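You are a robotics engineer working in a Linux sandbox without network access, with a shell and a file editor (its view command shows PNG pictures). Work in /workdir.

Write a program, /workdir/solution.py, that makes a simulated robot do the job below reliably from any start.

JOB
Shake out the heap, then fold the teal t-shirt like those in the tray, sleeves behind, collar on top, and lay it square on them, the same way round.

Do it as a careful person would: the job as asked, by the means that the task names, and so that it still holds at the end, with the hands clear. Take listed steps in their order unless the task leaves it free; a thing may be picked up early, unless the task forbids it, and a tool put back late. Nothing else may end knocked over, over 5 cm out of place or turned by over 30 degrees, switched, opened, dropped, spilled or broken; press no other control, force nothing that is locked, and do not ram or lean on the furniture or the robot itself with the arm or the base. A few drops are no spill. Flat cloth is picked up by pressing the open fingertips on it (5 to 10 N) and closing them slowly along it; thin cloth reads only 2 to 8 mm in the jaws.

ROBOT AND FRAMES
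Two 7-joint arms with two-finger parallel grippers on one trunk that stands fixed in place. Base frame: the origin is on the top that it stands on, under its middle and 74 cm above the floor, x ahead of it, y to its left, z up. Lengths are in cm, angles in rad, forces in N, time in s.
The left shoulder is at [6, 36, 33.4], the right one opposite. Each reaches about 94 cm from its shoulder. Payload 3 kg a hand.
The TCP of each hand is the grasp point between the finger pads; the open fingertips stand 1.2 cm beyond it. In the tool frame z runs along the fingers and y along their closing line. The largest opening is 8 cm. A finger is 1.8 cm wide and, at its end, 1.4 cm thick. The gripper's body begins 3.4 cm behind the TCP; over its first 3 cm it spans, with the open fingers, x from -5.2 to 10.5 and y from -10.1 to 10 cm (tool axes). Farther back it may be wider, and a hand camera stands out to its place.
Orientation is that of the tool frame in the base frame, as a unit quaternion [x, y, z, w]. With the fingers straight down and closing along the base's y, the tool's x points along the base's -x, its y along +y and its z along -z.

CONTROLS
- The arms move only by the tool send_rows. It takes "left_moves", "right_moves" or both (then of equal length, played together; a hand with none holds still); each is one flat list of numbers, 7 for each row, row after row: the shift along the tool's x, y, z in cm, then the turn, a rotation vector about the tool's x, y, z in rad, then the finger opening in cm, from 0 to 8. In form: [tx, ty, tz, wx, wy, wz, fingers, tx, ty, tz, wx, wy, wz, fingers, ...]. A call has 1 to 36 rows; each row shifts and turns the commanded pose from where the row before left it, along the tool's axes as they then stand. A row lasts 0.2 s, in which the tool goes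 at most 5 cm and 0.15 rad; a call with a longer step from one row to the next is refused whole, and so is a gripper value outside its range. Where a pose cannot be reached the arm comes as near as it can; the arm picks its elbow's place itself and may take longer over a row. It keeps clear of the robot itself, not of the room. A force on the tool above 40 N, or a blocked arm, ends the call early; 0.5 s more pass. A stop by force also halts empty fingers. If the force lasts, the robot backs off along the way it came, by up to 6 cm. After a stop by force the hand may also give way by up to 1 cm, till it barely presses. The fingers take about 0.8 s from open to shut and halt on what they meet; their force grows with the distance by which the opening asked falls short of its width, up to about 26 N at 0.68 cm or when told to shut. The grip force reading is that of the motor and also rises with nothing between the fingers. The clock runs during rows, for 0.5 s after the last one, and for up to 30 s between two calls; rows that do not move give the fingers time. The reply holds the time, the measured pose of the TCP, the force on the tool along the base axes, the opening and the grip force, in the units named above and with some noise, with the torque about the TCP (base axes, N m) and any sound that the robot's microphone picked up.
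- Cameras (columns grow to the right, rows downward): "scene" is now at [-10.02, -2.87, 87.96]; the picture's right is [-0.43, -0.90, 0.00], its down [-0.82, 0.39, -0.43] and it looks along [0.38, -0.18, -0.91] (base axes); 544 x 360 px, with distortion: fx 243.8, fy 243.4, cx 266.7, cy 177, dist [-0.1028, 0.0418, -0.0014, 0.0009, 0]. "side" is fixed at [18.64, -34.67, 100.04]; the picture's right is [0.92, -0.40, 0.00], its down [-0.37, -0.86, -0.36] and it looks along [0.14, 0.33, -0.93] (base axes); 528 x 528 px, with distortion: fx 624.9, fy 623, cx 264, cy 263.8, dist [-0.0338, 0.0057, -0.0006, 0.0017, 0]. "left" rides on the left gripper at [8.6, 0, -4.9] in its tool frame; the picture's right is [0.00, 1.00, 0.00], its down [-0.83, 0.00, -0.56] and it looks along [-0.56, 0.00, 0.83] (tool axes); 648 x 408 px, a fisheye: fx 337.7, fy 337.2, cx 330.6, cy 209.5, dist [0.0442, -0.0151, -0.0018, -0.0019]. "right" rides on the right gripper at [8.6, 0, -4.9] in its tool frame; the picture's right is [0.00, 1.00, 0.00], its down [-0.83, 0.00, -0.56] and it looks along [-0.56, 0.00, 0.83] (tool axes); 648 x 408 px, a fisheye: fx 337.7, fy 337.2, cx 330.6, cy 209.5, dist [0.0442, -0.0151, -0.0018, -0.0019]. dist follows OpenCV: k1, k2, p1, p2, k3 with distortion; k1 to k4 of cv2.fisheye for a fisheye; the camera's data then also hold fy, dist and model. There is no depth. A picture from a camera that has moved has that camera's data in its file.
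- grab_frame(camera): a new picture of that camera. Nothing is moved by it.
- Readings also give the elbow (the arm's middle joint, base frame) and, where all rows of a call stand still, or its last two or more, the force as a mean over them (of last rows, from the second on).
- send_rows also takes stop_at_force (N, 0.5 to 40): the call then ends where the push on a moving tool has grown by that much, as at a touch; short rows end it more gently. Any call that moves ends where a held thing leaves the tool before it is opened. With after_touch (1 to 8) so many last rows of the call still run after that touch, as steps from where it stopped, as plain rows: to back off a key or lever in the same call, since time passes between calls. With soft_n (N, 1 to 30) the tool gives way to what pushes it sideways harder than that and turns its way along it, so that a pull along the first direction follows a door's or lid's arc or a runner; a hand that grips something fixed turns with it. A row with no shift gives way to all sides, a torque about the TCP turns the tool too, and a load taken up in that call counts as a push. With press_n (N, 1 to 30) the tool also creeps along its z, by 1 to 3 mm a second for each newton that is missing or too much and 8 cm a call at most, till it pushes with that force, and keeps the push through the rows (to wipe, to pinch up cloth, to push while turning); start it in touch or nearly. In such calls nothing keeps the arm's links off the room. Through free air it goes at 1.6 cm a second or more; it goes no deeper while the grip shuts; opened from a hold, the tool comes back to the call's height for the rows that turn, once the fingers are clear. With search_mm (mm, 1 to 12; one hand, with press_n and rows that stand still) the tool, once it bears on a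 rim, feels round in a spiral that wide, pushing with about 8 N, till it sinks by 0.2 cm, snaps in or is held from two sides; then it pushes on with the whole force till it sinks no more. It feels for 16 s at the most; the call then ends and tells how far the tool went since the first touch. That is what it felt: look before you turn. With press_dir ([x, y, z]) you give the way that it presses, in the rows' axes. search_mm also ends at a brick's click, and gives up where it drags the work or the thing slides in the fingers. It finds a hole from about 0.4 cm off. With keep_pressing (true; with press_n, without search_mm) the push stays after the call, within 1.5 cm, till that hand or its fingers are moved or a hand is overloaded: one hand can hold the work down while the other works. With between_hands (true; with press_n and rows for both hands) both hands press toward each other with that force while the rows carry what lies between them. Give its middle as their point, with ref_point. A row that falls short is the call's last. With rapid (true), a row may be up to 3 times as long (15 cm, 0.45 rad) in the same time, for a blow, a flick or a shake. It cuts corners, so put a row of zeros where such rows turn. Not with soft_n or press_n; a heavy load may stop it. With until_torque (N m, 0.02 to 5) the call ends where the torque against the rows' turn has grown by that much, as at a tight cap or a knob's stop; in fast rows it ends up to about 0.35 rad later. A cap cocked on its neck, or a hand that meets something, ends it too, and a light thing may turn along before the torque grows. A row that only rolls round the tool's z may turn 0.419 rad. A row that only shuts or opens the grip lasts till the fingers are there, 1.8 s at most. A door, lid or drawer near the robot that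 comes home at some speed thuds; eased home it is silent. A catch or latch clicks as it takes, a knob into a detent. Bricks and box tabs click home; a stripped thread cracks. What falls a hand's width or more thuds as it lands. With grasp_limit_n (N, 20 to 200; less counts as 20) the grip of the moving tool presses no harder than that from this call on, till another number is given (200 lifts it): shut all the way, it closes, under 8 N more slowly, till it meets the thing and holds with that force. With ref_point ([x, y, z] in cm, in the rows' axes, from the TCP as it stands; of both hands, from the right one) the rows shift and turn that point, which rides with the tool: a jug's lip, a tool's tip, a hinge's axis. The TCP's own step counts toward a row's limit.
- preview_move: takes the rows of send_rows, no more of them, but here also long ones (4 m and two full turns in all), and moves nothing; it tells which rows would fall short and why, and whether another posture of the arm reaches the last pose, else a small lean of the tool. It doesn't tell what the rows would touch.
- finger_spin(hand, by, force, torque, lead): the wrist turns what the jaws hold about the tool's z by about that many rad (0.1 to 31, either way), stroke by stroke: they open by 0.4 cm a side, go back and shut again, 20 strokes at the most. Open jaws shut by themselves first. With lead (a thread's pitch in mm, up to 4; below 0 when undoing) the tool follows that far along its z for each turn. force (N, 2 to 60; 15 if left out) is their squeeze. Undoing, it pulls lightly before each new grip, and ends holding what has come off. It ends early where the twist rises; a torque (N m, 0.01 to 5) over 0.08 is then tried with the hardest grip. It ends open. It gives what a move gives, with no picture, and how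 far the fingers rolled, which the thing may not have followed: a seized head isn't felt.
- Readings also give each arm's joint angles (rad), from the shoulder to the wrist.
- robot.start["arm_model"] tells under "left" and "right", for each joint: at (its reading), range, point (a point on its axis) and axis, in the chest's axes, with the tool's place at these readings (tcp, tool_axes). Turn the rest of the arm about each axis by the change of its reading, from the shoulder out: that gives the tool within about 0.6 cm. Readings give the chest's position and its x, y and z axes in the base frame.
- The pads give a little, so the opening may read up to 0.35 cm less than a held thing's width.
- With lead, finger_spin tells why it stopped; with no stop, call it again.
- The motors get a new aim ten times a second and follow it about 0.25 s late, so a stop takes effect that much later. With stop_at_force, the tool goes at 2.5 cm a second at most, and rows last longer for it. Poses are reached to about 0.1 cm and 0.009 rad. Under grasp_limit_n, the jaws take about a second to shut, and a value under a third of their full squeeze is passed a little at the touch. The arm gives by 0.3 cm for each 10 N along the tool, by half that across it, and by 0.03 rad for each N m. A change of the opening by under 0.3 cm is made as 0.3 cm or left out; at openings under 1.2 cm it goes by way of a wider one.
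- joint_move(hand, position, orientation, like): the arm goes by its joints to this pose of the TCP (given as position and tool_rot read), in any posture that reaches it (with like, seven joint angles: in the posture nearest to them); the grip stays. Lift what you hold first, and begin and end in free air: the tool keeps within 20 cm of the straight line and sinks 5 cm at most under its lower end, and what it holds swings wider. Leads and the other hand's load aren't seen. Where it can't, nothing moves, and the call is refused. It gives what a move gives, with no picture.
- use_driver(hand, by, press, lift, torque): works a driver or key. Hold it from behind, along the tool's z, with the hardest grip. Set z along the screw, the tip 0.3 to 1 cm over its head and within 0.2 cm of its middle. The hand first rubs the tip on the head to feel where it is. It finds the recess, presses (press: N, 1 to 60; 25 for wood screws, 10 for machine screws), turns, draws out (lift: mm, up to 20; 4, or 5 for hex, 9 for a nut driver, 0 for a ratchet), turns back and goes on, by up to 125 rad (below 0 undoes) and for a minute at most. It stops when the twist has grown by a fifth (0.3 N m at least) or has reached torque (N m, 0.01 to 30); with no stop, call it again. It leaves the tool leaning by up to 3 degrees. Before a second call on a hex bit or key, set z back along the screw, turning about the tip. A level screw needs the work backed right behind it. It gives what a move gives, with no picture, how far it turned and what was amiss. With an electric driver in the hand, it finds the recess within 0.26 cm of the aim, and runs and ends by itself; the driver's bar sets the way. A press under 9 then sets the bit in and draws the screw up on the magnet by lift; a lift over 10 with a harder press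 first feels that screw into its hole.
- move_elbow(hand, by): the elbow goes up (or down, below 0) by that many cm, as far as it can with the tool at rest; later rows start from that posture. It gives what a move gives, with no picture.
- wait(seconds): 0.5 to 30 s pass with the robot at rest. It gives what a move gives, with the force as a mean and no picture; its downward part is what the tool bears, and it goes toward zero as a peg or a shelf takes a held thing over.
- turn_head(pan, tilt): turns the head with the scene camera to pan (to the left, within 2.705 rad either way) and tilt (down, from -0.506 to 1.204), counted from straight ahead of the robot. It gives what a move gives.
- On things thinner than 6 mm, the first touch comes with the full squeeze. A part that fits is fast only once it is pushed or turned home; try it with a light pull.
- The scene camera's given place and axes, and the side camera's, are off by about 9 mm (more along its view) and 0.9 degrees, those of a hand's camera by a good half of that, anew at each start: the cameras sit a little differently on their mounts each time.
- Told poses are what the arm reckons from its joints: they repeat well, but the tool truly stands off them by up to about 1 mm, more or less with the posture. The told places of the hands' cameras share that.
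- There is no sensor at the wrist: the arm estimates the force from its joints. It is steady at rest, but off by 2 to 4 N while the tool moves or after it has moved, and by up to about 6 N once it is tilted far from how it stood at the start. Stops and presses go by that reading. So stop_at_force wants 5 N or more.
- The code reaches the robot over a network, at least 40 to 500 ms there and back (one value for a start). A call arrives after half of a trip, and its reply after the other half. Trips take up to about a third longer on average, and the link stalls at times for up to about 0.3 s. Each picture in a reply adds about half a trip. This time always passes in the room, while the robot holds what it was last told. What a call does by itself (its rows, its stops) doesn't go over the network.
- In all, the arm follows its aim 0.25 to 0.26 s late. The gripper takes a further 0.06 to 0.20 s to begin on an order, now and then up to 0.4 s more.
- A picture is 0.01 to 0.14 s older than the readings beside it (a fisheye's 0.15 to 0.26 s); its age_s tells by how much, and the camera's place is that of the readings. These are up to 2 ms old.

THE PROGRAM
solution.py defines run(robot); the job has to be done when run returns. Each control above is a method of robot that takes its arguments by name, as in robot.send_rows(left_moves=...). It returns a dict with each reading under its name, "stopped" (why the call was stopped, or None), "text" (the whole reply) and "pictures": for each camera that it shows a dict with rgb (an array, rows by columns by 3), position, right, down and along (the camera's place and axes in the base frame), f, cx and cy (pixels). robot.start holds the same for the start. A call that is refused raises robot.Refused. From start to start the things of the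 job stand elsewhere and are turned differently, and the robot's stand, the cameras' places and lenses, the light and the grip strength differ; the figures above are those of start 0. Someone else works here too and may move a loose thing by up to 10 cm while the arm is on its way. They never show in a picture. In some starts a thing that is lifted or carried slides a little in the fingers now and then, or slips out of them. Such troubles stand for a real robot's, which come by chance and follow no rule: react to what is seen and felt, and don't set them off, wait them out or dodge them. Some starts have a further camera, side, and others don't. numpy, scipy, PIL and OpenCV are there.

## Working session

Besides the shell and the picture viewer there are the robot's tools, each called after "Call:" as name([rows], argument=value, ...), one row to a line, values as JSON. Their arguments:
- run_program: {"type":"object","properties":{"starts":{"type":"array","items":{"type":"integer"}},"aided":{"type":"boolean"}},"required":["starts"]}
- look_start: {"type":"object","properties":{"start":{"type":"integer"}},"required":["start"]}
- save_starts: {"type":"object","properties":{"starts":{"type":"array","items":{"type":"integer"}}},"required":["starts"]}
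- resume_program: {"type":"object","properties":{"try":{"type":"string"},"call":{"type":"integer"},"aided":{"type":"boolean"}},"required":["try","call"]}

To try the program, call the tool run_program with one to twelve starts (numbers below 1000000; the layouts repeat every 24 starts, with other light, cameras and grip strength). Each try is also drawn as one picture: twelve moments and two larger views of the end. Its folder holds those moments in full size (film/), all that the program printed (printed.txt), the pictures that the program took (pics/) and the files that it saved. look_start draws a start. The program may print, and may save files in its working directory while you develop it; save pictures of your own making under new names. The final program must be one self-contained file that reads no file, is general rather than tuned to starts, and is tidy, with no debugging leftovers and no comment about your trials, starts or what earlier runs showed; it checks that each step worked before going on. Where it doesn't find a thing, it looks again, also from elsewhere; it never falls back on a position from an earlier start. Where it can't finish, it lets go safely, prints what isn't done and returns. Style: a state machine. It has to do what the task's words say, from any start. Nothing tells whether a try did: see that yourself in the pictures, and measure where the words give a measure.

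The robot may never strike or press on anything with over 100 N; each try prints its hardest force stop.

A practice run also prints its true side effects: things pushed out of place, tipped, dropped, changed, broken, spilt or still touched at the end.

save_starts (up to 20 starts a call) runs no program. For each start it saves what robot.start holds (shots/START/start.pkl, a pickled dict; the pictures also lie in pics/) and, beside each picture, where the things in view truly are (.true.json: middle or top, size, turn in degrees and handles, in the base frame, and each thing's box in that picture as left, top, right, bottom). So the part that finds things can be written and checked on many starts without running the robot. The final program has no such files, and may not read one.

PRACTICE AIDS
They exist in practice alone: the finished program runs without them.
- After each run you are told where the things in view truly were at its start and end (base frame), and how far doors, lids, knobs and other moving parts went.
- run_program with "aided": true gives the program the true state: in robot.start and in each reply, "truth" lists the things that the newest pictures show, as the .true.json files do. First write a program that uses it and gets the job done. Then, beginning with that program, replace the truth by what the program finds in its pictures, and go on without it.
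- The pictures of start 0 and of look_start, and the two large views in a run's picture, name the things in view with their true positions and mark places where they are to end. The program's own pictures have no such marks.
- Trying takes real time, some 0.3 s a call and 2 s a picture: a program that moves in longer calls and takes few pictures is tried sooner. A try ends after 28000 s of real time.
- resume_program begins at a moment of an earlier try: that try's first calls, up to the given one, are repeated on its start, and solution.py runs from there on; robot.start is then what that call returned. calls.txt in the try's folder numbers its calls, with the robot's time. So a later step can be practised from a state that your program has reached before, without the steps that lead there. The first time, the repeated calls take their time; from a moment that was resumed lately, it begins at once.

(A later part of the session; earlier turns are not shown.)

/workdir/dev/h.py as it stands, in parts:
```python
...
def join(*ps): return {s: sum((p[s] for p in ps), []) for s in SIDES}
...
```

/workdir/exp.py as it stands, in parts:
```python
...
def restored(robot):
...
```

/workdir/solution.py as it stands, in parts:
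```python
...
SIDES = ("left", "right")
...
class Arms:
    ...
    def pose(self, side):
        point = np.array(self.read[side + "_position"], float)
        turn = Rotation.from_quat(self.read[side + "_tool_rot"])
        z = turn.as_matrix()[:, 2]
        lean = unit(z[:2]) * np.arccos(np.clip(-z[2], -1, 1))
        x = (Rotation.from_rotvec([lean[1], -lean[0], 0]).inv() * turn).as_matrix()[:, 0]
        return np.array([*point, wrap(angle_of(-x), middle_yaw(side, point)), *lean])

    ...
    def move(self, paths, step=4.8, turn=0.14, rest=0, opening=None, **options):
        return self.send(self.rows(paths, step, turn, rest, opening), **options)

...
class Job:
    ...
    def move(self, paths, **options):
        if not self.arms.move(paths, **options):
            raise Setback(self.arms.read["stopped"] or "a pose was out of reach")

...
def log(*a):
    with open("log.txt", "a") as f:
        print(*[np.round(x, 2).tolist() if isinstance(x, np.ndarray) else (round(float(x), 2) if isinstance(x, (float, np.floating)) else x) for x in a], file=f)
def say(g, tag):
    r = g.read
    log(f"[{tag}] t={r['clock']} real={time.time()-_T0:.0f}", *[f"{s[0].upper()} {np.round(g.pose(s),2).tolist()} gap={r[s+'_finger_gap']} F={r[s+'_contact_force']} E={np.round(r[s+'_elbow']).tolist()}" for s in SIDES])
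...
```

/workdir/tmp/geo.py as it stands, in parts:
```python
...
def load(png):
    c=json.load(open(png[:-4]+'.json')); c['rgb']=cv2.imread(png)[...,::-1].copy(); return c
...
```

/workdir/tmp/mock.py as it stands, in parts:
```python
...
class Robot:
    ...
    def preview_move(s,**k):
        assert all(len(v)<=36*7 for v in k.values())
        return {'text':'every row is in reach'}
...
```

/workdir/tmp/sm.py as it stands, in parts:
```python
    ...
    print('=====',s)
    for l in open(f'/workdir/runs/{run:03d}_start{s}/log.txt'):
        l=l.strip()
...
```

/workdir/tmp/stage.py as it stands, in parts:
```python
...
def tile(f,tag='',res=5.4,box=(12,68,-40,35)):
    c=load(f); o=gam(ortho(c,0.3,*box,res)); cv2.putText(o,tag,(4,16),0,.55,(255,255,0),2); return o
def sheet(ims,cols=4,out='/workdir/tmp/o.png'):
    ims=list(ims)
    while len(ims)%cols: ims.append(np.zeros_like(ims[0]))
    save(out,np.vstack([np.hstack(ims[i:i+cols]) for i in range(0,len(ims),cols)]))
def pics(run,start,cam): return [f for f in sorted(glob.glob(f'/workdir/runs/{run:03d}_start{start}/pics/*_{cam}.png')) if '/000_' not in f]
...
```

```bash
cd /workdir && sed -n 100,130p runs/044_start58/calls.txt; grep -E "STATE recover" runs/044_start58/log.txt | head -3 | cut -c1-260; cat exp.py; cat ex/e2.py | head -40
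```

```text
100 204.7 s send_rows
101 208.8 s send_rows
102 209.7 s send_rows
103 213.5 s send_rows
104 215.0 s send_rows
105 216.3 s send_rows
106 219.7 s joint_move
107 222.6 s joint_move
108 223.8 s wait
109 223.9 s grab_frame
110 227.6 s joint_move
111 231.1 s joint_move
112 231.3 s preview_move
113 234.7 s send_rows
114 239.4 s send_rows
115 240.3 s send_rows
116 241.4 s send_rows
117 242.9 s send_rows
118 244.4 s send_rows
119 245.1 s send_rows
120 245.9 s send_rows
121 246.7 s send_rows
122 247.5 s send_rows
123 248.3 s send_rows
124 249.1 s send_rows
125 249.9 s send_rows
126 251.0 s send_rows
127 251.8 s send_rows
128 252.6 s send_rows
[STATE recover] t=241.4 real=1303 L [21.64, 4.2, 2.97, -1.56, 0.0, -0.2] gap=0.36 F=[-0.2, -0.1, 1.8] E=[19.0, 22.0, 60.0] R [21.71, -9.81, 2.77, 1.58, -0.0, 0.1] gap=0.6 F=[-0.9, 0.5, -1.7] E=[11.0, -20.0, 61.0]
[STATE recover] t=245.1 real=1328 L [21.65, 4.21, 2.97, -1.56, 0.0, -0.2] gap=3.96 F=[0.0, -0.1, 1.8] E=[19.0, 22.0, 60.0] R [21.7, -9.81, 2.76, 1.58, -0.0, 0.1] gap=4.0 F=[-1.0, 0.5, -1.8] E=[11.0, -20.0, 61.0]
[STATE recover] t=245.9 real=1333 L [21.64, 4.2, 2.96, -1.56, 0.0, -0.2] gap=3.96 F=[-0.1, -0.3, 0.8] E=[19.0, 22.0, 60.0] R [21.7, -9.81, 2.76, 1.58, -0.0, 0.1] gap=4.0 F=[-0.7, 0.5, -1.0] E=[11.0, -20.0, 61.0]
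"""exp.py RUN START file : builds solution.py with the survey's results of that try and the experiment's run()."""
import sys,re,json
run,start,f=int(sys.argv[1]),sys.argv[2],sys.argv[3]
L=open(f'runs/{run:03d}_start{start}/log.txt').read().split('\n')
def arrs(l): return [json.loads(x) for x in re.findall(r'\[[^\]]*\]',l)]
c=arrs([l for l in L if l.startswith('calibrate')][0]); p=[l for l in L if l.startswith('pile')][-1]
lane=float([l for l in L if l.startswith('lane')][0].split()[1]); edge=float([l for l in L if l.startswith('inspect')][0].split()[-1])
ang=float(p.split(']')[1].split()[0])
src=''.join(open(f'dev/{n}.py').read() for n in('motion','vision','job','dbg'))
src+=f'''
def restored(robot):
    if 'left_position' not in robot.start: robot.start = robot.wait(seconds=0.5)
    job = Job(robot)
    job.mount = np.array({c[0]} + [a / 57.3 for a in {c[1]}]); job.pile_top = {c[2][2]}
    job.pile_middle = np.array({arrs(p)[0]}); job.pile_angle = np.radians({ang}); job.pile_size = {arrs(p)[1]}
    job.lane, job.edge = {lane}, {edge}
    job.pile_print = job.pile_middle + {arrs(p)[2]}
    if 'left_position' not in robot.start: robot.start = robot.wait(seconds=0.5)
    job.arms.opening = {{s: 0.0 if g < 1 else g for s, g in job.arms.opening.items()}}
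    return job
'''+open(f).read()
open('solution.py','w').write(src)
def run(robot):
    import re
    job = restored(robot); A = job.arms
    job.travel({"left": np.array([42, 0, 16, -1.57, 0, 0.0])})
    first = True
    for park in ([41, -76, 28, 0.2], [22, -86, 28, -0.3], [52, -56, 36, 0.4], [62, -46, 55, 0.6]):
        job.travel({"right": np.array([*park, 0, 0.0])})
        log("park", park, A.read["right_elbow"], A.read["right_joint angles"])
        for z in (2.0, 8.0, 14.0):
            for lean in (0.0, 0.35):
                out = []
                for b in (-15, 10, 25, 35, 50, 70):
                    path = [np.array([*(SHOULDER["right"][:2] + r * heading(np.radians(b))), z, -1.57, 0, -lean]) for r in range(33, 11, -1)]
                    rows = A.rows({"left": path}, 200.0, 3.0)
                    t = robot.preview_move(left_moves=np.ravel(rows["left"]).tolist())["text"]
                    if first and "every row" not in t: log(t[:600]); first = False
                    m = re.search(r"rows? (\d+)", t)
                    out.append(("other" in t and "O" or "other" not in t and "-") + str(34 - int(m.group(1)) if m and "every row" not in t else 0))
                log(" z", z, "lean", lean, out)
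```

View /workdir/runs/044_start58/film.png

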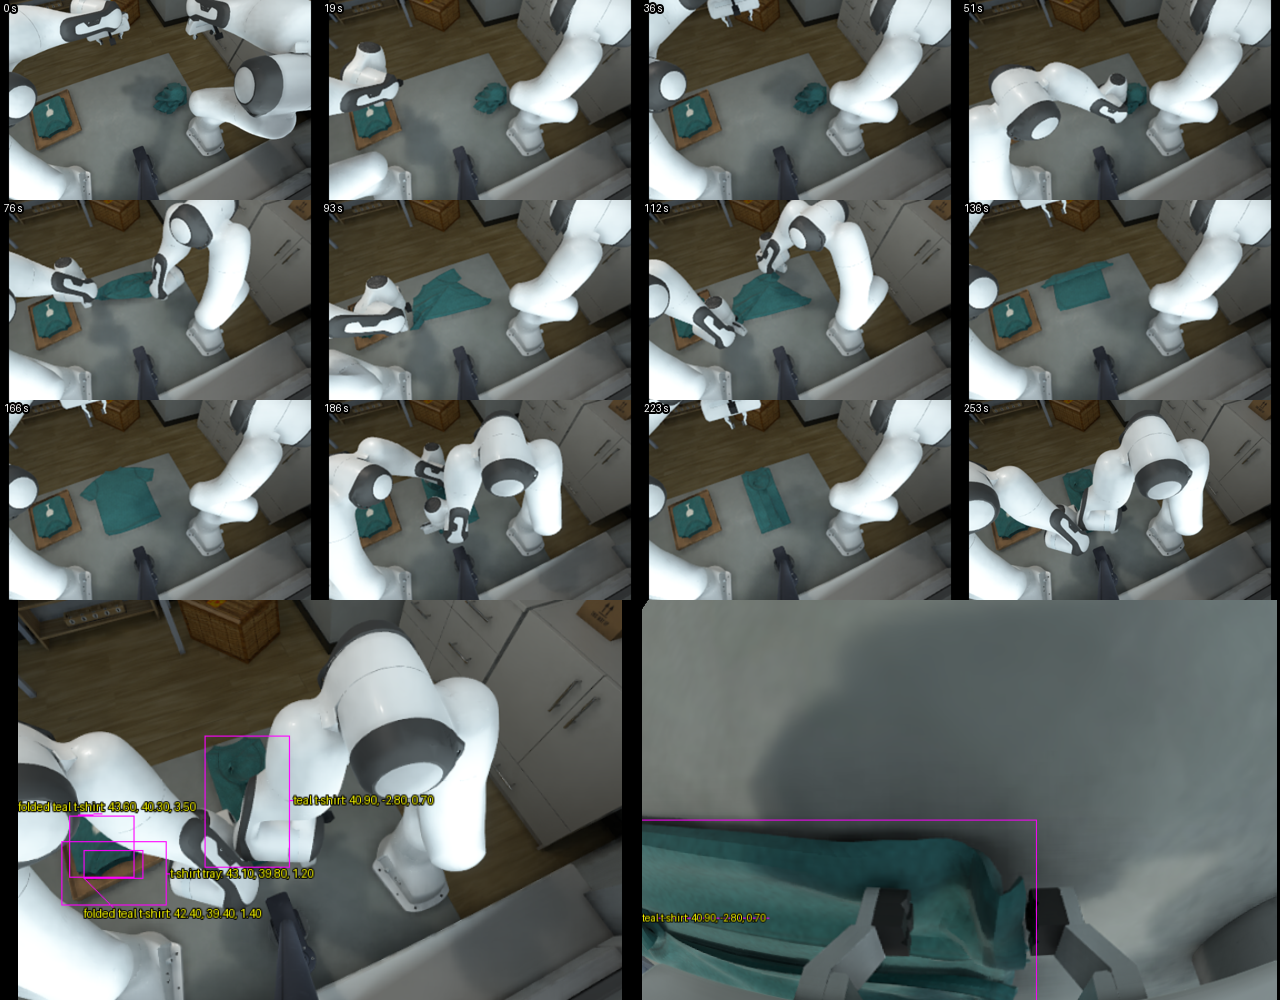

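```bash
cd /workdir && cat > ex/e3.py <<'EOF'
def run(robot):
    job = restored(robot); A = job.arms
    def show(t): say(A, t); log("   ", A.read["left_joint angles"], A.read["right_joint angles"])
    def pv(tag, paths, step=4.8):
        rows = A.rows(paths, step, 0.14)
        log(tag, robot.preview_move(**{s + "_moves": np.ravel(r).tolist() for s, r in rows.items()})["text"][:300].replace("\n", " / "))
    show("start")
    P = {s: A.pose(s) for s in SIDES}
    pv("both up 8", {s: [P[s] + [0, 0, 8, 0, 0, 0]] for s in SIDES})
    pv("both up 8 fine", {s: [P[s] + [0, 0, 8, 0, 0, 0]] for s in SIDES}, 0.8)
    pv("both ahead 8", {s: [P[s] + [8, 0, 2, 0, 0, 0]] for s in SIDES})
    pv("left lean out", {"left": [P["left"] + [0, 0, 0, 0, 0, -0.15]]})
    pv("right lean out", {"right": [P["right"] + [0, 0, 0, 0, 0, 0.15]]})
    pv("left aside", {"left": [P["left"] + [0, 2, 0, 0, 0, 0]]})
    log(A.move({s: [P[s] + [0, 0, 3, 0, 0, 0]] for s in SIDES})); show("up 3")
    P = {s: A.pose(s) for s in SIDES}
    log(A.move({s: [P[s] + [0, 0, 3, 0, 0, 0]] for s in SIDES}, step=0.8)); show("up 3 fine")
    log(A.move({"left": [A.pose("left") + [0, 0, 0, 0, 0, -0.14]]})); show("left lean out")
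    P = {s: A.pose(s) for s in SIDES}
    log(A.move({s: [P[s] + [3, 0, 3, 0, 0, 0]] for s in SIDES})); show("up and ahead")
EOF
python3 exp.py 44 58 ex/e3.py && python3 -m py_compile solution.py
```

```text
(no output)
```

Call:
resume_program(try="044_start58", call=115, aided=true)

```text
start 58: the program ran to its end; ended at 246 s after 10 calls; force stops 0; side effects: shop tee is still touched; picture: runs/045_start58/film.png
truly, at the start (base frame, cm): teal t-shirt middle [29.0, -28.7, 3.2], its own corners (two of the hem, then the upper outer ends) [[36.7, -30.7, 0.1], [29.6, -29.2, 0.1], [27.3, -17.8, 0.1], [32.0, -37.7, 0.1]], the middle of its top edge [21.7, -24.0, 0.5], 20% lying open
truly, at the end (base frame, cm): teal t-shirt middle [40.9, -2.7, 1.8], its own corners (two of the hem, then the upper outer ends) [[23.2, -5.9, 9.5], [22.8, 0.5, 9.6], [49.9, -6.7, 1.1], [51.6, -0.6, 2.9]], the middle of its top edge [60.3, -2.2, 0.2], 46% lying open; folded teal t-shirt middle [42.4, 39.4, 1.4], turned 95.0 degrees; t-shirt tray middle [43.1, 39.8, 1.2], turned 96.0 degrees; folded teal t-shirt middle [43.6, 40.3, 3.5], turned 97.0 degrees
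```

```bash
cd /workdir; cut -c1-330 runs/045_start58/log.txt; python3 - <<'EOF'
import pickle,pprint
s=pickle.load(open('/workdir/shots/3/start.pkl','rb'))
for side in ('left','right'):
    m=s['arm_model'][side]
    print(side)
    pprint.pprint(m,width=200,compact=True)
EOF
```

```text
[start] t=240.3 real=715 L [21.64, 4.22, 2.98, -1.56, 0.0, -0.2] gap=0.36 F=[-0.1, -0.1, 1.7] E=[19.0, 22.0, 60.0] R [21.68, -9.83, 2.76, 1.58, -0.0, 0.09] gap=0.6 F=[-0.9, 0.4, -1.8] E=[11.0, -20.0, 61.0]
    [0.569, 0.379, 0.581, 2.871, 0.475, -0.257, -0.932] [1.22, 0.297, 0.075, 2.758, 1.698, 0.009, -1.99]
both up 8 every row is in reach
both up 8 fine every row is in reach
both ahead 8 every row is in reach
left lean out every row is in reach
right lean out right hand would fall short: row 1, 2 (row 1: the arm would meet the other arm; short by 0.0 cm and 0.07 rad; another posture of the arm reaches the last pose)
left aside every row is in reach
SHORT stopped in row 1 (right hand): the arm was blocked; the commanded pose is now the measured one [] 
False
[up 3] t=242.6 real=728 L [21.47, 4.18, 3.41, -1.56, 0.0, -0.2] gap=0.36 F=[-2.4, -0.7, 1.4] E=[18.0, 23.0, 61.0] R [21.8, -9.87, 3.24, 1.58, -0.0, 0.09] gap=0.6 F=[-1.2, 0.2, 0.1] E=[11.0, -20.0, 62.0]
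    [0.567, 0.358, 0.59, 2.878, 0.475, -0.241, -0.927] [1.211, 0.271, 0.082, 2.782, 1.621, 0.007, -1.909]
True
[up 3 fine] t=244.1 real=737 L [21.55, 4.24, 6.46, -1.56, 0.0, -0.2] gap=0.36 F=[-2.3, -1.4, -0.4] E=[15.0, 26.0, 63.0] R [21.76, -9.81, 6.21, 1.58, -0.0, 0.1] gap=0.6 F=[0.4, 0.5, -1.4] E=[9.0, -25.0, 64.0]
    [0.449, 0.204, 0.717, 2.918, 0.457, -0.124, -0.874] [1.29, 0.103, -0.024, 2.932, 1.089, 0.038, -1.405]
True
[left lean out] t=245.2 real=743 L [21.57, 4.22, 6.49, -1.56, 0.0, -0.34] gap=0.36 F=[0.4, -0.3, 1.7] E=[21.0, 27.0, 61.0] R [21.78, -9.8, 6.24, 1.58, -0.0, 0.1] gap=0.6 F=[0.1, 0.3, -1.5] E=[9.0, -25.0, 64.0]
    [0.12, 0.356, 0.939, 2.971, 0.304, -0.351, -0.878] [1.288, 0.101, -0.024, 2.932, 1.089, 0.038, -1.405]
True
[up and ahead] t=246.3 real=749 L [24.54, 4.2, 9.41, -1.57, -0.0, -0.34] gap=0.36 F=[-0.5, 0.0, 1.7] E=[18.0, 31.0, 63.0] R [24.76, -9.84, 9.18, 1.58, -0.0, 0.09] gap=0.6 F=[-1.4, 0.4, -2.3] E=[10.0, -31.0, 65.0]
    [-0.281, 0.243, 1.23, 2.964, 0.141, -0.176, -0.798] [1.239, -0.051, -0.236, 2.995, 0.34, 0.124, -0.918]
left
{'at': [0.62256, 0.27995, 0.07313, 1.86611, -0.02478, 0.99588, 0.70459],
 'axis': [[0.0, 0.0, -1.0], [0.5831, 0.8124, 0.0], [-0.2245, 0.1611, -0.9611], [0.6386, 0.7692, -0.0202], [-0.6388, 0.5447, 0.5434], [0.6491, 0.7607, 0.0006], [-0.0008, -0.0001, 1.0]],
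 'point': [[6.0, 36.0, 0.0], [6.0, 36.0, 0.0], [13.09, 30.91, 30.37], [19.17, 25.81, 28.1], [47.24, 2.14, 14.16], [47.24, 2.14, 14.16], [53.94, -3.57, 3.46]],
 'range': [[-2.86234, 2.86234], [-1.72788, 1.72788], [-2.86234, 2.86234], [0.10472, 3.03687], [-2.86234, 2.86234], [-0.57596, 3.12414], [-3.64774, 2.07694]],
 'slides': [False, False, False, False, False, False, False],
 'tcp': [53.95, -3.57, -6.54],
 'tool_axes': [[-1.0, 0.0017, -0.0008], [0.0017, 1.0, 0.0001], [0.0008, 0.0001, -1.0]]}
right
{'at': [-0.29182, -0.57474, -0.02705, 2.56249, -0.01606, 1.15296, -0.30823],
 'axis': [[0.0, 0.0, 1.0], [0.2878, 0.9577, 0.0], [-0.5206, 0.1564, 0.8394], [0.3095, 0.9508, 0.0147], [0.8712, -0.2773, -0.4051], [0.3033, 0.9529, 0.0], [0.0008, -0.0002, -1.0]],
 'point': [[6.0, -36.0, 0.0], [6.0, -36.0, 0.0], [-10.45, -31.06, 26.53], [-3.89, -33.26, 31.01], [32.71, -45.05, 23.0], [32.71, -45.05, 23.0], [41.11, -47.72, 12.3]],
 'range': [[-2.86234, 2.86234], [-1.72788, 1.72788], [-2.86234, 2.86234], [0.10472, 3.03687], [-2.86234, 2.86234], [-0.57596, 3.12414], [-3.64774, 2.07694]],
 'slides': [False, False, False, False, False, False, False],
 'tcp': [41.11, -47.72, 2.3],
 'tool_axes': [[-1.0, 0.0, -0.0008], [0.0, 1.0, -0.0002], [0.0008, -0.0002, -1.0]]}
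```

```bash
cd /workdir && cat > tmp/q.py <<'EOF'
import sys,re,json,ast,numpy as np,glob
# q.py RUN starts... : the end state in the true frame of the pile's top shirt
run=int(sys.argv[1])
def arrs(l): return [json.loads(x) for x in re.findall(r'\[[^\]\[]*\]',l)]
for s in sys.argv[2:]:
    L=open(f'/workdir/runs/{run:03d}_start{s}/log.txt').read().split('\n')
    if not any(l.startswith('check') for l in L): continue
    T=[l for l in L if 'TRUTH' in l]
    p=[l for l in L if l.startswith('pile')][-1]; mid=np.array(arrs(p)[0]); a=np.radians(float(p.split(']')[1].split()[0]))
    ax=np.array([[-np.sin(a),np.cos(a)],[np.cos(a),np.sin(a)]])
    f=lambda q:np.round(ax@(np.array(q[:2])-mid),1).tolist()
    m=[l for l in L if l.startswith('measure')]
    c=[l for l in L if l.startswith('check')][-1]
    out=f"{s} pile {mid} {np.degrees(a):.1f} | packet {' '.join(m[-1].split()[3:])} | {c[6:]}"
    if T:
        t=ast.literal_eval(T[-1][T[-1].index('{'):])
        out+=f"\n      centre {f(t['centre'])} neck {f(t['neck'])} hems {f(t['own_corners'][0])} {f(t['own_corners'][1])} top {t['top_z']}"
    print(out)
EOF
python3 tmp/q.py 44 63 62 64 66 49 51 52 53 56 57; python3 tmp/q.py 42 36 43 31 24 26 30 46; grep -h -o "stopped in row [0-9]* ([a-z]* hand): [^;]*" runs/*/log.txt | sed 's/row [0-9]*//' | sort | uniq -c; python3 - <<'EOF'
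import json
d=json.load(open('/workdir/shots/3/pics/000_scene.true.json'))
for t in (d if isinstance(d,list) else d.get('things',d)): print(t)
EOF
```

```text
63 pile [50.65 36.11] 9.6 | packet 0.07 width 18.34 length 21.73 out 0.25 | [-9.2, -10.84] [10.04, 11.16] 379.08 19.08 print 0.79 -1.16 3.27 overhang 1.31
      centre [0.4, 1.4] neck [0.9, -9.8] hems [-5.6, -8.3] [4.3, -6.2] top 8.0
62 pile [51.32 33.81] 6.7 | packet 0.04 width 18.9 length 22.0 out 0.3 | [-9.84, -11.33] [11.1, 11.99] 410.44 20.04 print 0.13 -1.21 3.16 overhang 2.19
      centre [0.3, 1.4] neck [-0.4, -10.1] hems [-4.7, -6.6] [6.9, -5.1] top 8.4
64 pile [50.12 34.95] -1.4 | packet 0.08 width 20.18 length 22.31 out 0.5 | [-10.28, -10.89] [10.56, 12.29] 424.92 21.6 print -0.38 -0.02 3.61 overhang 1.7
      centre [0.0, 2.1] neck [-1.9, -9.1] hems [-5.5, -6.8] [5.4, -6.5] top 8.2
66 pile [49.16 39.36] 9.0 | packet 0.08 width 19.28 length 21.88 out 0.17 | [-10.02, -10.99] [9.81, 11.79] 406.44 20.8 print 0.85 -1.01 3.16 overhang 1.1
      centre [0.2, 1.4] neck [1.4, -9.8] hems [-6.2, -6.5] [3.9, -5.4] top 8.2
49 pile [44.41 38.98] 14.5 | packet -0.02 width 17.99 length 21.41 out 0.35 | [-9.87, -10.59] [9.1, 11.56] 371.0 20.2 print -0.43 -0.41 3.56 overhang 1.13
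      centre [-0.2, 1.8] neck [-0.3, -9.3] hems [-5.1, -7.9] [3.8, -8.0] top 8.2
51 pile [42.63 38.48] -12.3 | packet 0.02 width 18.52 length 22.01 out 0.29 | [-10.03, -11.57] [9.61, 11.9] 410.0 22.32 print -0.21 -1.65 3.73 overhang 1.18
      centre [-0.3, 1.6] neck [-0.2, -10.5] hems [-5.0, -6.7] [6.8, -4.9] top 8.4
52 pile [50.42 41.4 ] 1.7 | packet 0.05 width 18.56 length 21.85 out 0.23 | [-8.61, -10.45] [11.16, 12.43] 408.84 22.2 print 1.5 0.54 3.25 overhang 2.27
      centre [0.8, 2.1] neck [2.7, -8.6] hems [-3.9, -7.7] [6.2, -8.3] top 8.1
53 pile [41.18 39.57] 4.0 | packet -0.01 width 18.2 length 21.56 out 0.29 | [-9.6, -11.29] [9.42, 11.51] 382.24 20.08 print -0.18 -1.07 4.07 overhang 0.74
      centre [-0.2, 1.3] neck [0.0, -10.1] hems [-4.1, -7.3] [4.9, -8.1] top 8.4
56 pile [43.27 39.66] 1.2 | packet 0.11 width 19.26 length 22.49 out 0.23 | [-9.95, -12.31] [10.57, 11.6] 431.6 22.08 print -0.14 -2.02 3.56 overhang 1.7
      centre [0.1, 1.1] neck [-0.8, -11.5] hems [-5.5, -6.9] [5.4, -6.4] top 8.2
57 pile [41.5 39. ] 10.3 | packet 0.06 width 17.91 length 21.48 out 0.24 | [-8.44, -11.54] [10.48, 11.54] 386.68 23.08 print 1.22 -1.07 3.45 overhang 1.7
      centre [0.9, 1.1] neck [1.9, -10.2] hems [-4.6, -9.2] [4.7, -6.2] top 8.2
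36 pile [47.93 41.57] 11.4 | packet -0.02 width 18.67 length 21.34 out 0.2 | [-10.19, -10.72] [9.65, 12.27] 398.88 19.56 print 0.32 -0.4 2.95 overhang 1.5
      centre [0.2, 1.9] neck [-0.7, -9.4] hems [-4.8, -6.9] [5.1, -7.2] top 7.9
43 pile [50.23 33.82] 4.0 | packet 0.1 width 18.72 length 22.67 out 0.36 | [-10.3, -12.16] [9.28, 11.4] 398.92 20.32 print -0.56 -1.55 3.7 overhang 1.46
      centre [-0.1, 1.2] neck [-1.8, -10.7] hems [-5.4, -7.5] [6.6, -6.9] top 8.4
31 pile [47.46 33.85] 18.1 | packet -0.14 width 18.43 length 22.29 out 0.55 | [-9.43, -11.57] [9.56, 11.61] 395.08 22.4 print 0.75 -1.28 3.8 overhang 0.74
      centre [-0.1, 1.4] neck [2.0, -10.2] hems [-4.7, -6.4] [6.0, -6.6] top 8.5
24 pile [41.1 39.7] -12.8 | packet -0.02 width 19.31 length 22.04 out 0.22 | [-10.42, -11.51] [9.45, 11.57] 400.32 21.6 print -0.49 -1.16 3.6 overhang 1.47
      centre [-0.6, 1.4] neck [-1.4, -10.1] hems [-5.9, -6.4] [5.3, -7.5] top 8.1
26 pile [47.29 35.53] -4.8 | packet -0.05 width 19.42 length 22.22 out 0.26 | [-10.46, -12.09] [10.62, 11.52] 427.64 22.52 print -0.37 -2.09 3.69 overhang 1.74
      centre [-0.5, 1.0] neck [-0.2, -11.3] hems [-5.7, -7.0] [5.7, -6.0] top 8.2
30 pile [47.86 35.9 ] 6.1 | packet 0.01 width 19.55 length 22.26 out 0.43 | [-9.91, -11.53] [10.1, 11.38] 406.24 19.4 print 0.38 -1.54 3.4 overhang 1.24
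      centre [0.1, 1.1] neck [0.9, -10.3] hems [-6.5, -8.5] [6.1, -6.3] top 8.5
46 pile [49.83 35.12] -2.5 | packet 0.02 width 18.59 length 22.01 out 0.16 | [-9.8, -10.59] [9.26, 11.63] 384.52 22.72 print -0.09 -0.7 3.58 overhang 0.98
      centre [-0.1, 1.4] neck [-0.5, -9.8] hems [-4.7, -8.8] [4.0, -6.1] top 8.1
     28 stopped in  (left hand): the arm was blocked (arm near the other arm)
      2 stopped in  (left hand): the arm was blocked (arm near the robot's body)
      3 stopped in  (left hand): the arm was blocked (forearm on something outside)
      4 stopped in  (left hand): the arm was blocked (forearm on the robot's body)
     13 stopped in  (left hand): the arm was blocked (upper arm on something outside)
     18 stopped in  (left hand): the force on the tool changed by as much as was asked
     26 stopped in  (left hand): the force on the tool passed its limit at 40 N (the readings are from after the stop)
      2 stopped in  (left hand): the force on the tool passed its limit at 42 N (the readings are from after the stop)
      3 stopped in  (left hand): the held thing left the tool
      2 stopped in  (right hand): the arm was blocked
      5 stopped in  (right hand): the arm was blocked (forearm on the other arm)
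      2 stopped in  (right hand): the arm was blocked (upper arm on something outside)
     18 stopped in  (right hand): the force on the tool changed by as much as was asked
     19 stopped in  (right hand): the force on the tool passed its limit at 40 N (the readings are from after the stop)
      1 stopped in  (right hand): the held thing left the tool
{'name': 'teal t-shirt', 'centre': [23.1, -18.0, 3.2], 'corners': [[32.4, -24.4, 0.4], [20.0, -5.6, 0.8], [13.9, -12.2, 0.2], [28.7, -28.8, 0.3]], 'top_z': 11.1, 'own_corners': [[31.0, -18.6, 0.1], [23.7, -18.4, 0.1], [19.6, -7.5, 0.1], [27.4, -26.4, 0.1]], 'lies_open': 0.2, 'neck': [15.1, -14.6, 0.5], 'box': [248, 168, 301, 223]}
```

```bash
cd /workdir/tmp && python3 - <<'EOF'
from stage import *
ims=[]
for f in pics(44,68,'left'):
    c=load(f)
    if c['position'][1]<12 and int(f.split('/')[-1][:3])>30: ims.append(tile(f,f.split('/')[-1][:3],4.4,(12,72,-36,30)))
sheet(ims[:12],4)
EOF
grep -E "TRUTH|STATE|laid|\[up" ../runs/044_start68/log.txt | cut -c1-250 | sed -n '8,24p;42,60p'
```

```text
  TRUTH  {'centre': [24.4, -27.0, 3.2], 'top_z': 11.1, 'own_corners': [[31.9, -29.8, 0.1], [24.9, -27.6, 0.1], [23.9, -16.0, 0.1], [26.3, -36.3, 0.1]], 'neck': [17.7, -21.5, 0.5], 'lies_open': 0.2}
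  TRUTH  {'centre': [24.4, -27.0, 3.2], 'top_z': 11.1, 'own_corners': [[31.9, -29.8, 0.1], [24.9, -27.6, 0.1], [23.9, -16.0, 0.1], [26.3, -36.3, 0.1]], 'neck': [17.7, -21.5, 0.5], 'lies_open': 0.2}
  TRUTH  {'centre': [24.4, -27.0, 3.2], 'top_z': 11.1, 'own_corners': [[31.9, -29.8, 0.1], [24.9, -27.6, 0.1], [23.9, -16.0, 0.1], [26.3, -36.3, 0.1]], 'neck': [17.7, -21.5, 0.5], 'lies_open': 0.2}
  TRUTH  {'centre': [24.4, -27.0, 3.2], 'top_z': 11.1, 'own_corners': [[31.9, -29.8, 0.1], [24.9, -27.6, 0.1], [23.9, -16.0, 0.1], [26.3, -36.3, 0.1]], 'neck': [17.7, -21.5, 0.5], 'lies_open': 0.2}
  TRUTH  {'centre': [24.4, -27.0, 3.2], 'top_z': 11.1, 'own_corners': [[31.9, -29.8, 0.1], [24.9, -27.6, 0.1], [23.9, -16.0, 0.1], [26.3, -36.3, 0.1]], 'neck': [17.7, -21.5, 0.5], 'lies_open': 0.2}
[STATE shake_out] t=50.1 real=64 L [39.83, -13.93, 46.86, -0.0, -0.43, 0.0] gap=8.0 F=[1.5, -0.5, 0.6] E=[19.0, 23.0, 60.0] R [40.99, -76.04, 28.03, 0.19, 0.0, 0.0] gap=8.0 F=[0.7, 0.4, 1.0] E=[12.0, -42.0, 65.0]
[STATE hang] t=62.4 real=125 L [23.73, -16.52, 2.36, -2.0, 0.0, 0.0] gap=0.43 F=[-1.3, 0.5, -1.1] E=[15.0, 13.0, 55.0] R [40.99, -76.04, 28.03, 0.19, 0.0, 0.0] gap=8.0 F=[0.4, 0.5, 1.0] E=[12.0, -42.0, 65.0]
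[STATE take_end] t=74.0 real=264 L [43.86, 16.0, 9.94, -1.57, 0.0, 0.0] gap=0.41 F=[-0.4, -1.5, 0.3] E=[17.0, 29.0, 64.0] R [41.02, -76.0, 28.0, 0.19, 0.0, 0.0] gap=8.0 F=[0.2, 0.4, 1.1] E=[12.0, -42.0, 65.0]
  TRUTH  {'centre': [45.6, -6.6, 2.3], 'top_z': 10.6, 'own_corners': [[45.3, -30.7, 0.3], [50.0, -13.0, 3.9], [43.9, 16.1, 9.6], [46.4, -23.8, 0.1]], 'neck': [49.9, -1.6, 0.2], 'lies_open': 0.36}
[STATE open_out] t=88.0 real=463 L [43.86, 15.96, 9.97, -1.57, 0.0, 0.0] gap=0.4 F=[-1.0, -1.1, 0.4] E=[17.0, 29.0, 64.0] R [44.52, -28.69, 2.42, 1.58, -0.0, -0.0] gap=0.36 F=[-0.2, 0.2, 0.9] E=[24.0, -32.0, 61.0]
[up] t=93.5 real=522 L [50.2, 20.5, 42.93, -1.57, -0.01, 0.0] gap=0.4 F=[0.2, 0.2, 0.1] E=[6.0, 39.0, 66.0] R [49.91, -27.21, 43.04, 1.58, 0.0, -0.0] gap=0.36 F=[0.7, 0.9, 0.8] E=[3.0, -37.0, 66.0]
[laid] t=99.0 real=603 L [28.65, 20.67, 3.02, -1.58, -0.09, 0.05] gap=0.4 F=[1.3, -2.0, 0.3] E=[17.0, 29.0, 63.0] R [28.69, -27.25, 3.09, 1.58, -0.25, -0.05] gap=0.36 F=[-0.1, 0.8, -0.2] E=[18.0, -32.0, 64.0]
[STATE inspect] t=102.7 real=634 L [30.66, 20.69, 14.07, -1.57, -0.1, 0.06] gap=3.5 F=[-0.6, -0.5, -0.7] E=[4.0, 37.0, 66.0] R [30.76, -27.32, 14.09, 1.58, -0.25, -0.05] gap=3.46 F=[0.6, 1.6, 0.1] E=[3.0, -36.0, 66.0]
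  TRUTH  {'centre': [37.5, -3.1, 0.5], 'top_z': 2.3, 'own_corners': [[28.0, -29.0, 0.2], [46.5, -5.8, 1.7], [28.0, 21.1, 1.2], [56.8, -15.9, 0.1]], 'neck': [49.5, 9.3, 0.2], 'lies_open': 0.68}
[STATE take_corners] t=110.8 real=644 L [48.71, -1.98, 51.89, -0.0, -0.44, 0.0] gap=3.5 F=[2.3, -1.0, -0.8] E=[22.0, 26.0, 60.0] R [41.08, -75.99, 28.03, 0.2, 0.0, 0.0] gap=3.46 F=[-0.3, 0.4, 2.1] E=[12.0, -42.0, 65.0]
[STATE lay_out] t=127.2 real=713 L [27.88, 21.1, 2.6, -0.95, -0.09, 0.12] gap=0.34 F=[-0.7, -0.2, -2.3] E=[18.0, 29.0, 63.0] R [55.04, -15.86, 2.51, 2.21, -0.01, -0.0] gap=0.38 F=[-0.6, 0.5, 0.4] E=[28.0, -27.0, 56.0]
[up] t=133.9 real=771 L [50.02, 20.49, 43.02, -1.57, -0.0, 0.0] gap=0.34 F=[0.1, -0.9, -0.7] E=[5.0, 37.0, 66.0] R [49.85, -26.34, 43.0, 1.58, 0.0, -0.0] gap=0.38 F=[-0.5, 0.5, 1.3] E=[3.0, -37.0, 66.0]
[STATE shake_out] t=283.8 real=1408 L [48.7, -2.02, 51.96, 0.0, -0.43, -0.0] gap=3.5 F=[0.8, -0.8, -1.2] E=[22.0, 26.0, 60.0] R [41.11, -75.86, 27.93, 0.2, 0.0, 0.0] gap=3.55 F=[-0.7, 0.0, 0.9] E=[12.0, -42.0, 65.0]
[STATE hang] t=295.7 real=1484 L [47.52, -11.2, 3.02, -2.3, 0.0, 0.0] gap=0.46 F=[-0.5, -0.8, -1.3] E=[24.0, 16.0, 52.0] R [41.11, -75.88, 27.93, 0.2, 0.0, 0.0] gap=3.55 F=[-0.8, 0.1, 0.6] E=[12.0, -42.0, 65.0]
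[STATE take_end] t=307.1 real=1630 L [44.23, 15.99, 10.04, -1.57, 0.0, -0.0] gap=0.44 F=[-0.3, -0.8, 0.9] E=[17.0, 30.0, 64.0] R [41.13, -75.85, 27.92, 0.2, 0.0, 0.0] gap=3.55 F=[-1.1, 1.6, 0.5] E=[12.0, -42.0, 65.0]
  TRUTH  {'centre': [44.5, 7.4, 2.5], 'top_z': 9.9, 'own_corners': [[46.9, 10.8, 1.3], [46.7, 12.9, 0.2], [40.9, -11.4, 1.3], [46.2, 5.2, 0.1]], 'neck': [44.3, -5.6, 2.8], 'lies_open': 0.26}
[STATE shake_out] t=318.4 real=1715 L [44.26, 15.91, 21.03, -1.57, 0.0, -0.0] gap=3.54 F=[0.5, -0.9, -1.5] E=[9.0, 35.0, 66.0] R [41.06, -76.1, 28.0, 0.2, 0.0, 0.0] gap=3.55 F=[0.5, 1.3, 1.8] E=[12.0, -42.0, 65.0]
[STATE hang] t=327.9 real=1753 L [41.45, -10.62, 2.55, -1.62, 0.0, -0.01] gap=0.41 F=[0.1, 0.0, -2.1] E=[22.0, 16.0, 54.0] R [41.08, -76.08, 27.99, 0.2, 0.0, 0.0] gap=3.55 F=[0.1, 1.8, 1.8] E=[12.0, -42.0, 65.0]
[STATE take_end] t=339.2 real=1814 L [44.11, 16.0, 10.02, -1.58, -0.0, -0.0] gap=0.4 F=[-0.4, -1.6, 1.4] E=[17.0, 30.0, 64.0] R [41.08, -76.07, 27.99, 0.2, 0.0, 0.0] gap=3.55 F=[0.1, 0.8, 1.9] E=[12.0, -42.0, 65.0]
  TRUTH  {'centre': [43.5, -4.4, 2.0], 'top_z': 10.7, 'own_corners': [[34.4, -25.3, 0.2], [47.0, -11.4, 1.7], [44.1, 14.9, 9.3], [48.4, -22.2, 0.3]], 'neck': [35.9, -1.5, 1.2], 'lies_open': 0.37}
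[STATE open_out] t=353.7 real=1904 L [44.09, 15.99, 10.0, -1.58, -0.0, -0.0] gap=0.4 F=[-1.0, -1.3, 1.5] E=[17.0, 30.0, 64.0] R [34.57, -23.37, 2.48, 1.34, 0.0, -0.0] gap=0.35 F=[0.5, 1.2, 0.3] E=[21.0, -30.0, 62.0]
[up] t=360.3 real=1946 L [49.86, 19.74, 43.08, -1.57, 0.0, -0.0] gap=0.4 F=[0.3, -1.8, -0.4] E=[5.0, 37.0, 66.0] R [50.11, -23.85, 42.95, 1.57, -0.0, 0.0] gap=0.35 F=[0.2, 1.3, 0.7] E=[4.0, -38.0, 66.0]
[laid] t=365.8 real=1982 L [28.67, 20.05, 3.01, -1.57, -0.05, 0.05] gap=0.4 F=[0.2, -0.4, 0.5] E=[17.0, 28.0, 63.0] R [28.73, -23.74, 2.99, 1.57, -0.15, -0.1] gap=0.35 F=[0.7, 0.9, 0.8] E=[18.0, -30.0, 63.0]
[STATE inspect] t=368.8 real=1998 L [31.69, 19.94, 13.99, -1.57, -0.05, 0.05] gap=3.5 F=[-0.1, -1.2, -1.0] E=[5.0, 38.0, 66.0] R [31.72, -23.68, 13.99, 1.57, -0.15, -0.09] gap=3.55 F=[0.0, 1.1, 0.0] E=[4.0, -37.0, 66.0]
  TRUTH  {'centre': [38.0, 0.1, 0.5], 'top_z': 2.7, 'own_corners': [[28.4, -25.8, 0.2], [44.8, -5.5, 1.5], [26.7, 23.8, 1.5], [59.2, -11.1, 0.3]], 'neck': [49.6, 13.5, 0.2], 'lies_open': 0.73}
[STATE take_corners] t=377.3 real=2010 L [48.73, -2.04, 51.96, -0.0, -0.44, 0.0] gap=3.5 F=[1.1, -0.6, -1.1] E=[22.0, 26.0, 60.0] R [40.98, -76.07, 27.99, 0.2, -0.0, -0.0] gap=3.55 F=[-0.1, 0.6, 0.0] E=[12.0, -42.0, 65.0]
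[STATE lay_out] t=392.2 real=2052 L [27.18, 23.72, 2.69, -0.86, -0.17, 0.19] gap=0.32 F=[0.4, -0.9, -0.3] E=[18.0, 30.0, 63.0] R [57.43, -10.96, 2.56, 2.28, -0.0, -0.0] gap=0.4 F=[0.5, 0.4, 0.6] E=[29.0, -26.0, 55.0]
[up] t=399.4 real=2087 L [49.89, 20.46, 43.09, -1.57, 0.0, 0.0] gap=0.32 F=[-1.4, -0.2, -1.0] E=[5.0, 37.0, 66.0] R [50.01, -26.45, 42.87, 1.58, -0.0, 0.0] gap=0.38 F=[0.9, 1.1, 0.1] E=[3.0, -37.0, 66.0]
[laid] t=406.3 real=2122 L [55.16, 20.61, 2.99, -1.57, -0.0, -0.0] gap=0.31 F=[-0.1, 0.2, 0.2] E=[27.0, 29.0, 57.0] R [54.97, -26.28, 2.84, 1.57, -0.01, 0.0] gap=0.38 F=[1.3, 0.2, 1.8] E=[27.0, -31.0, 58.0]
[STATE inspect] t=409.3 real=2147 L [55.08, 20.61, 14.02, -1.57, -0.0, -0.0] gap=3.5 F=[0.5, 0.2, -2.0] E=[20.0, 31.0, 62.0] R [54.98, -26.3, 13.84, 1.57, -0.01, 0.0] gap=3.49 F=[-0.1, -0.2, 0.5] E=[20.0, -33.0, 63.0]
  TRUTH  {'centre': [56.1, -8.5, -71.8], 'top_z': -67.5, 'own_corners': [[55.8, -29.4, -71.5], [50.3, -5.6, -73.1], [56.5, 15.4, -72.6], [53.9, -27.8, -73.9]], 'neck': [58.4, -7.4, -73.8], 'lies_open': 0.26}
```

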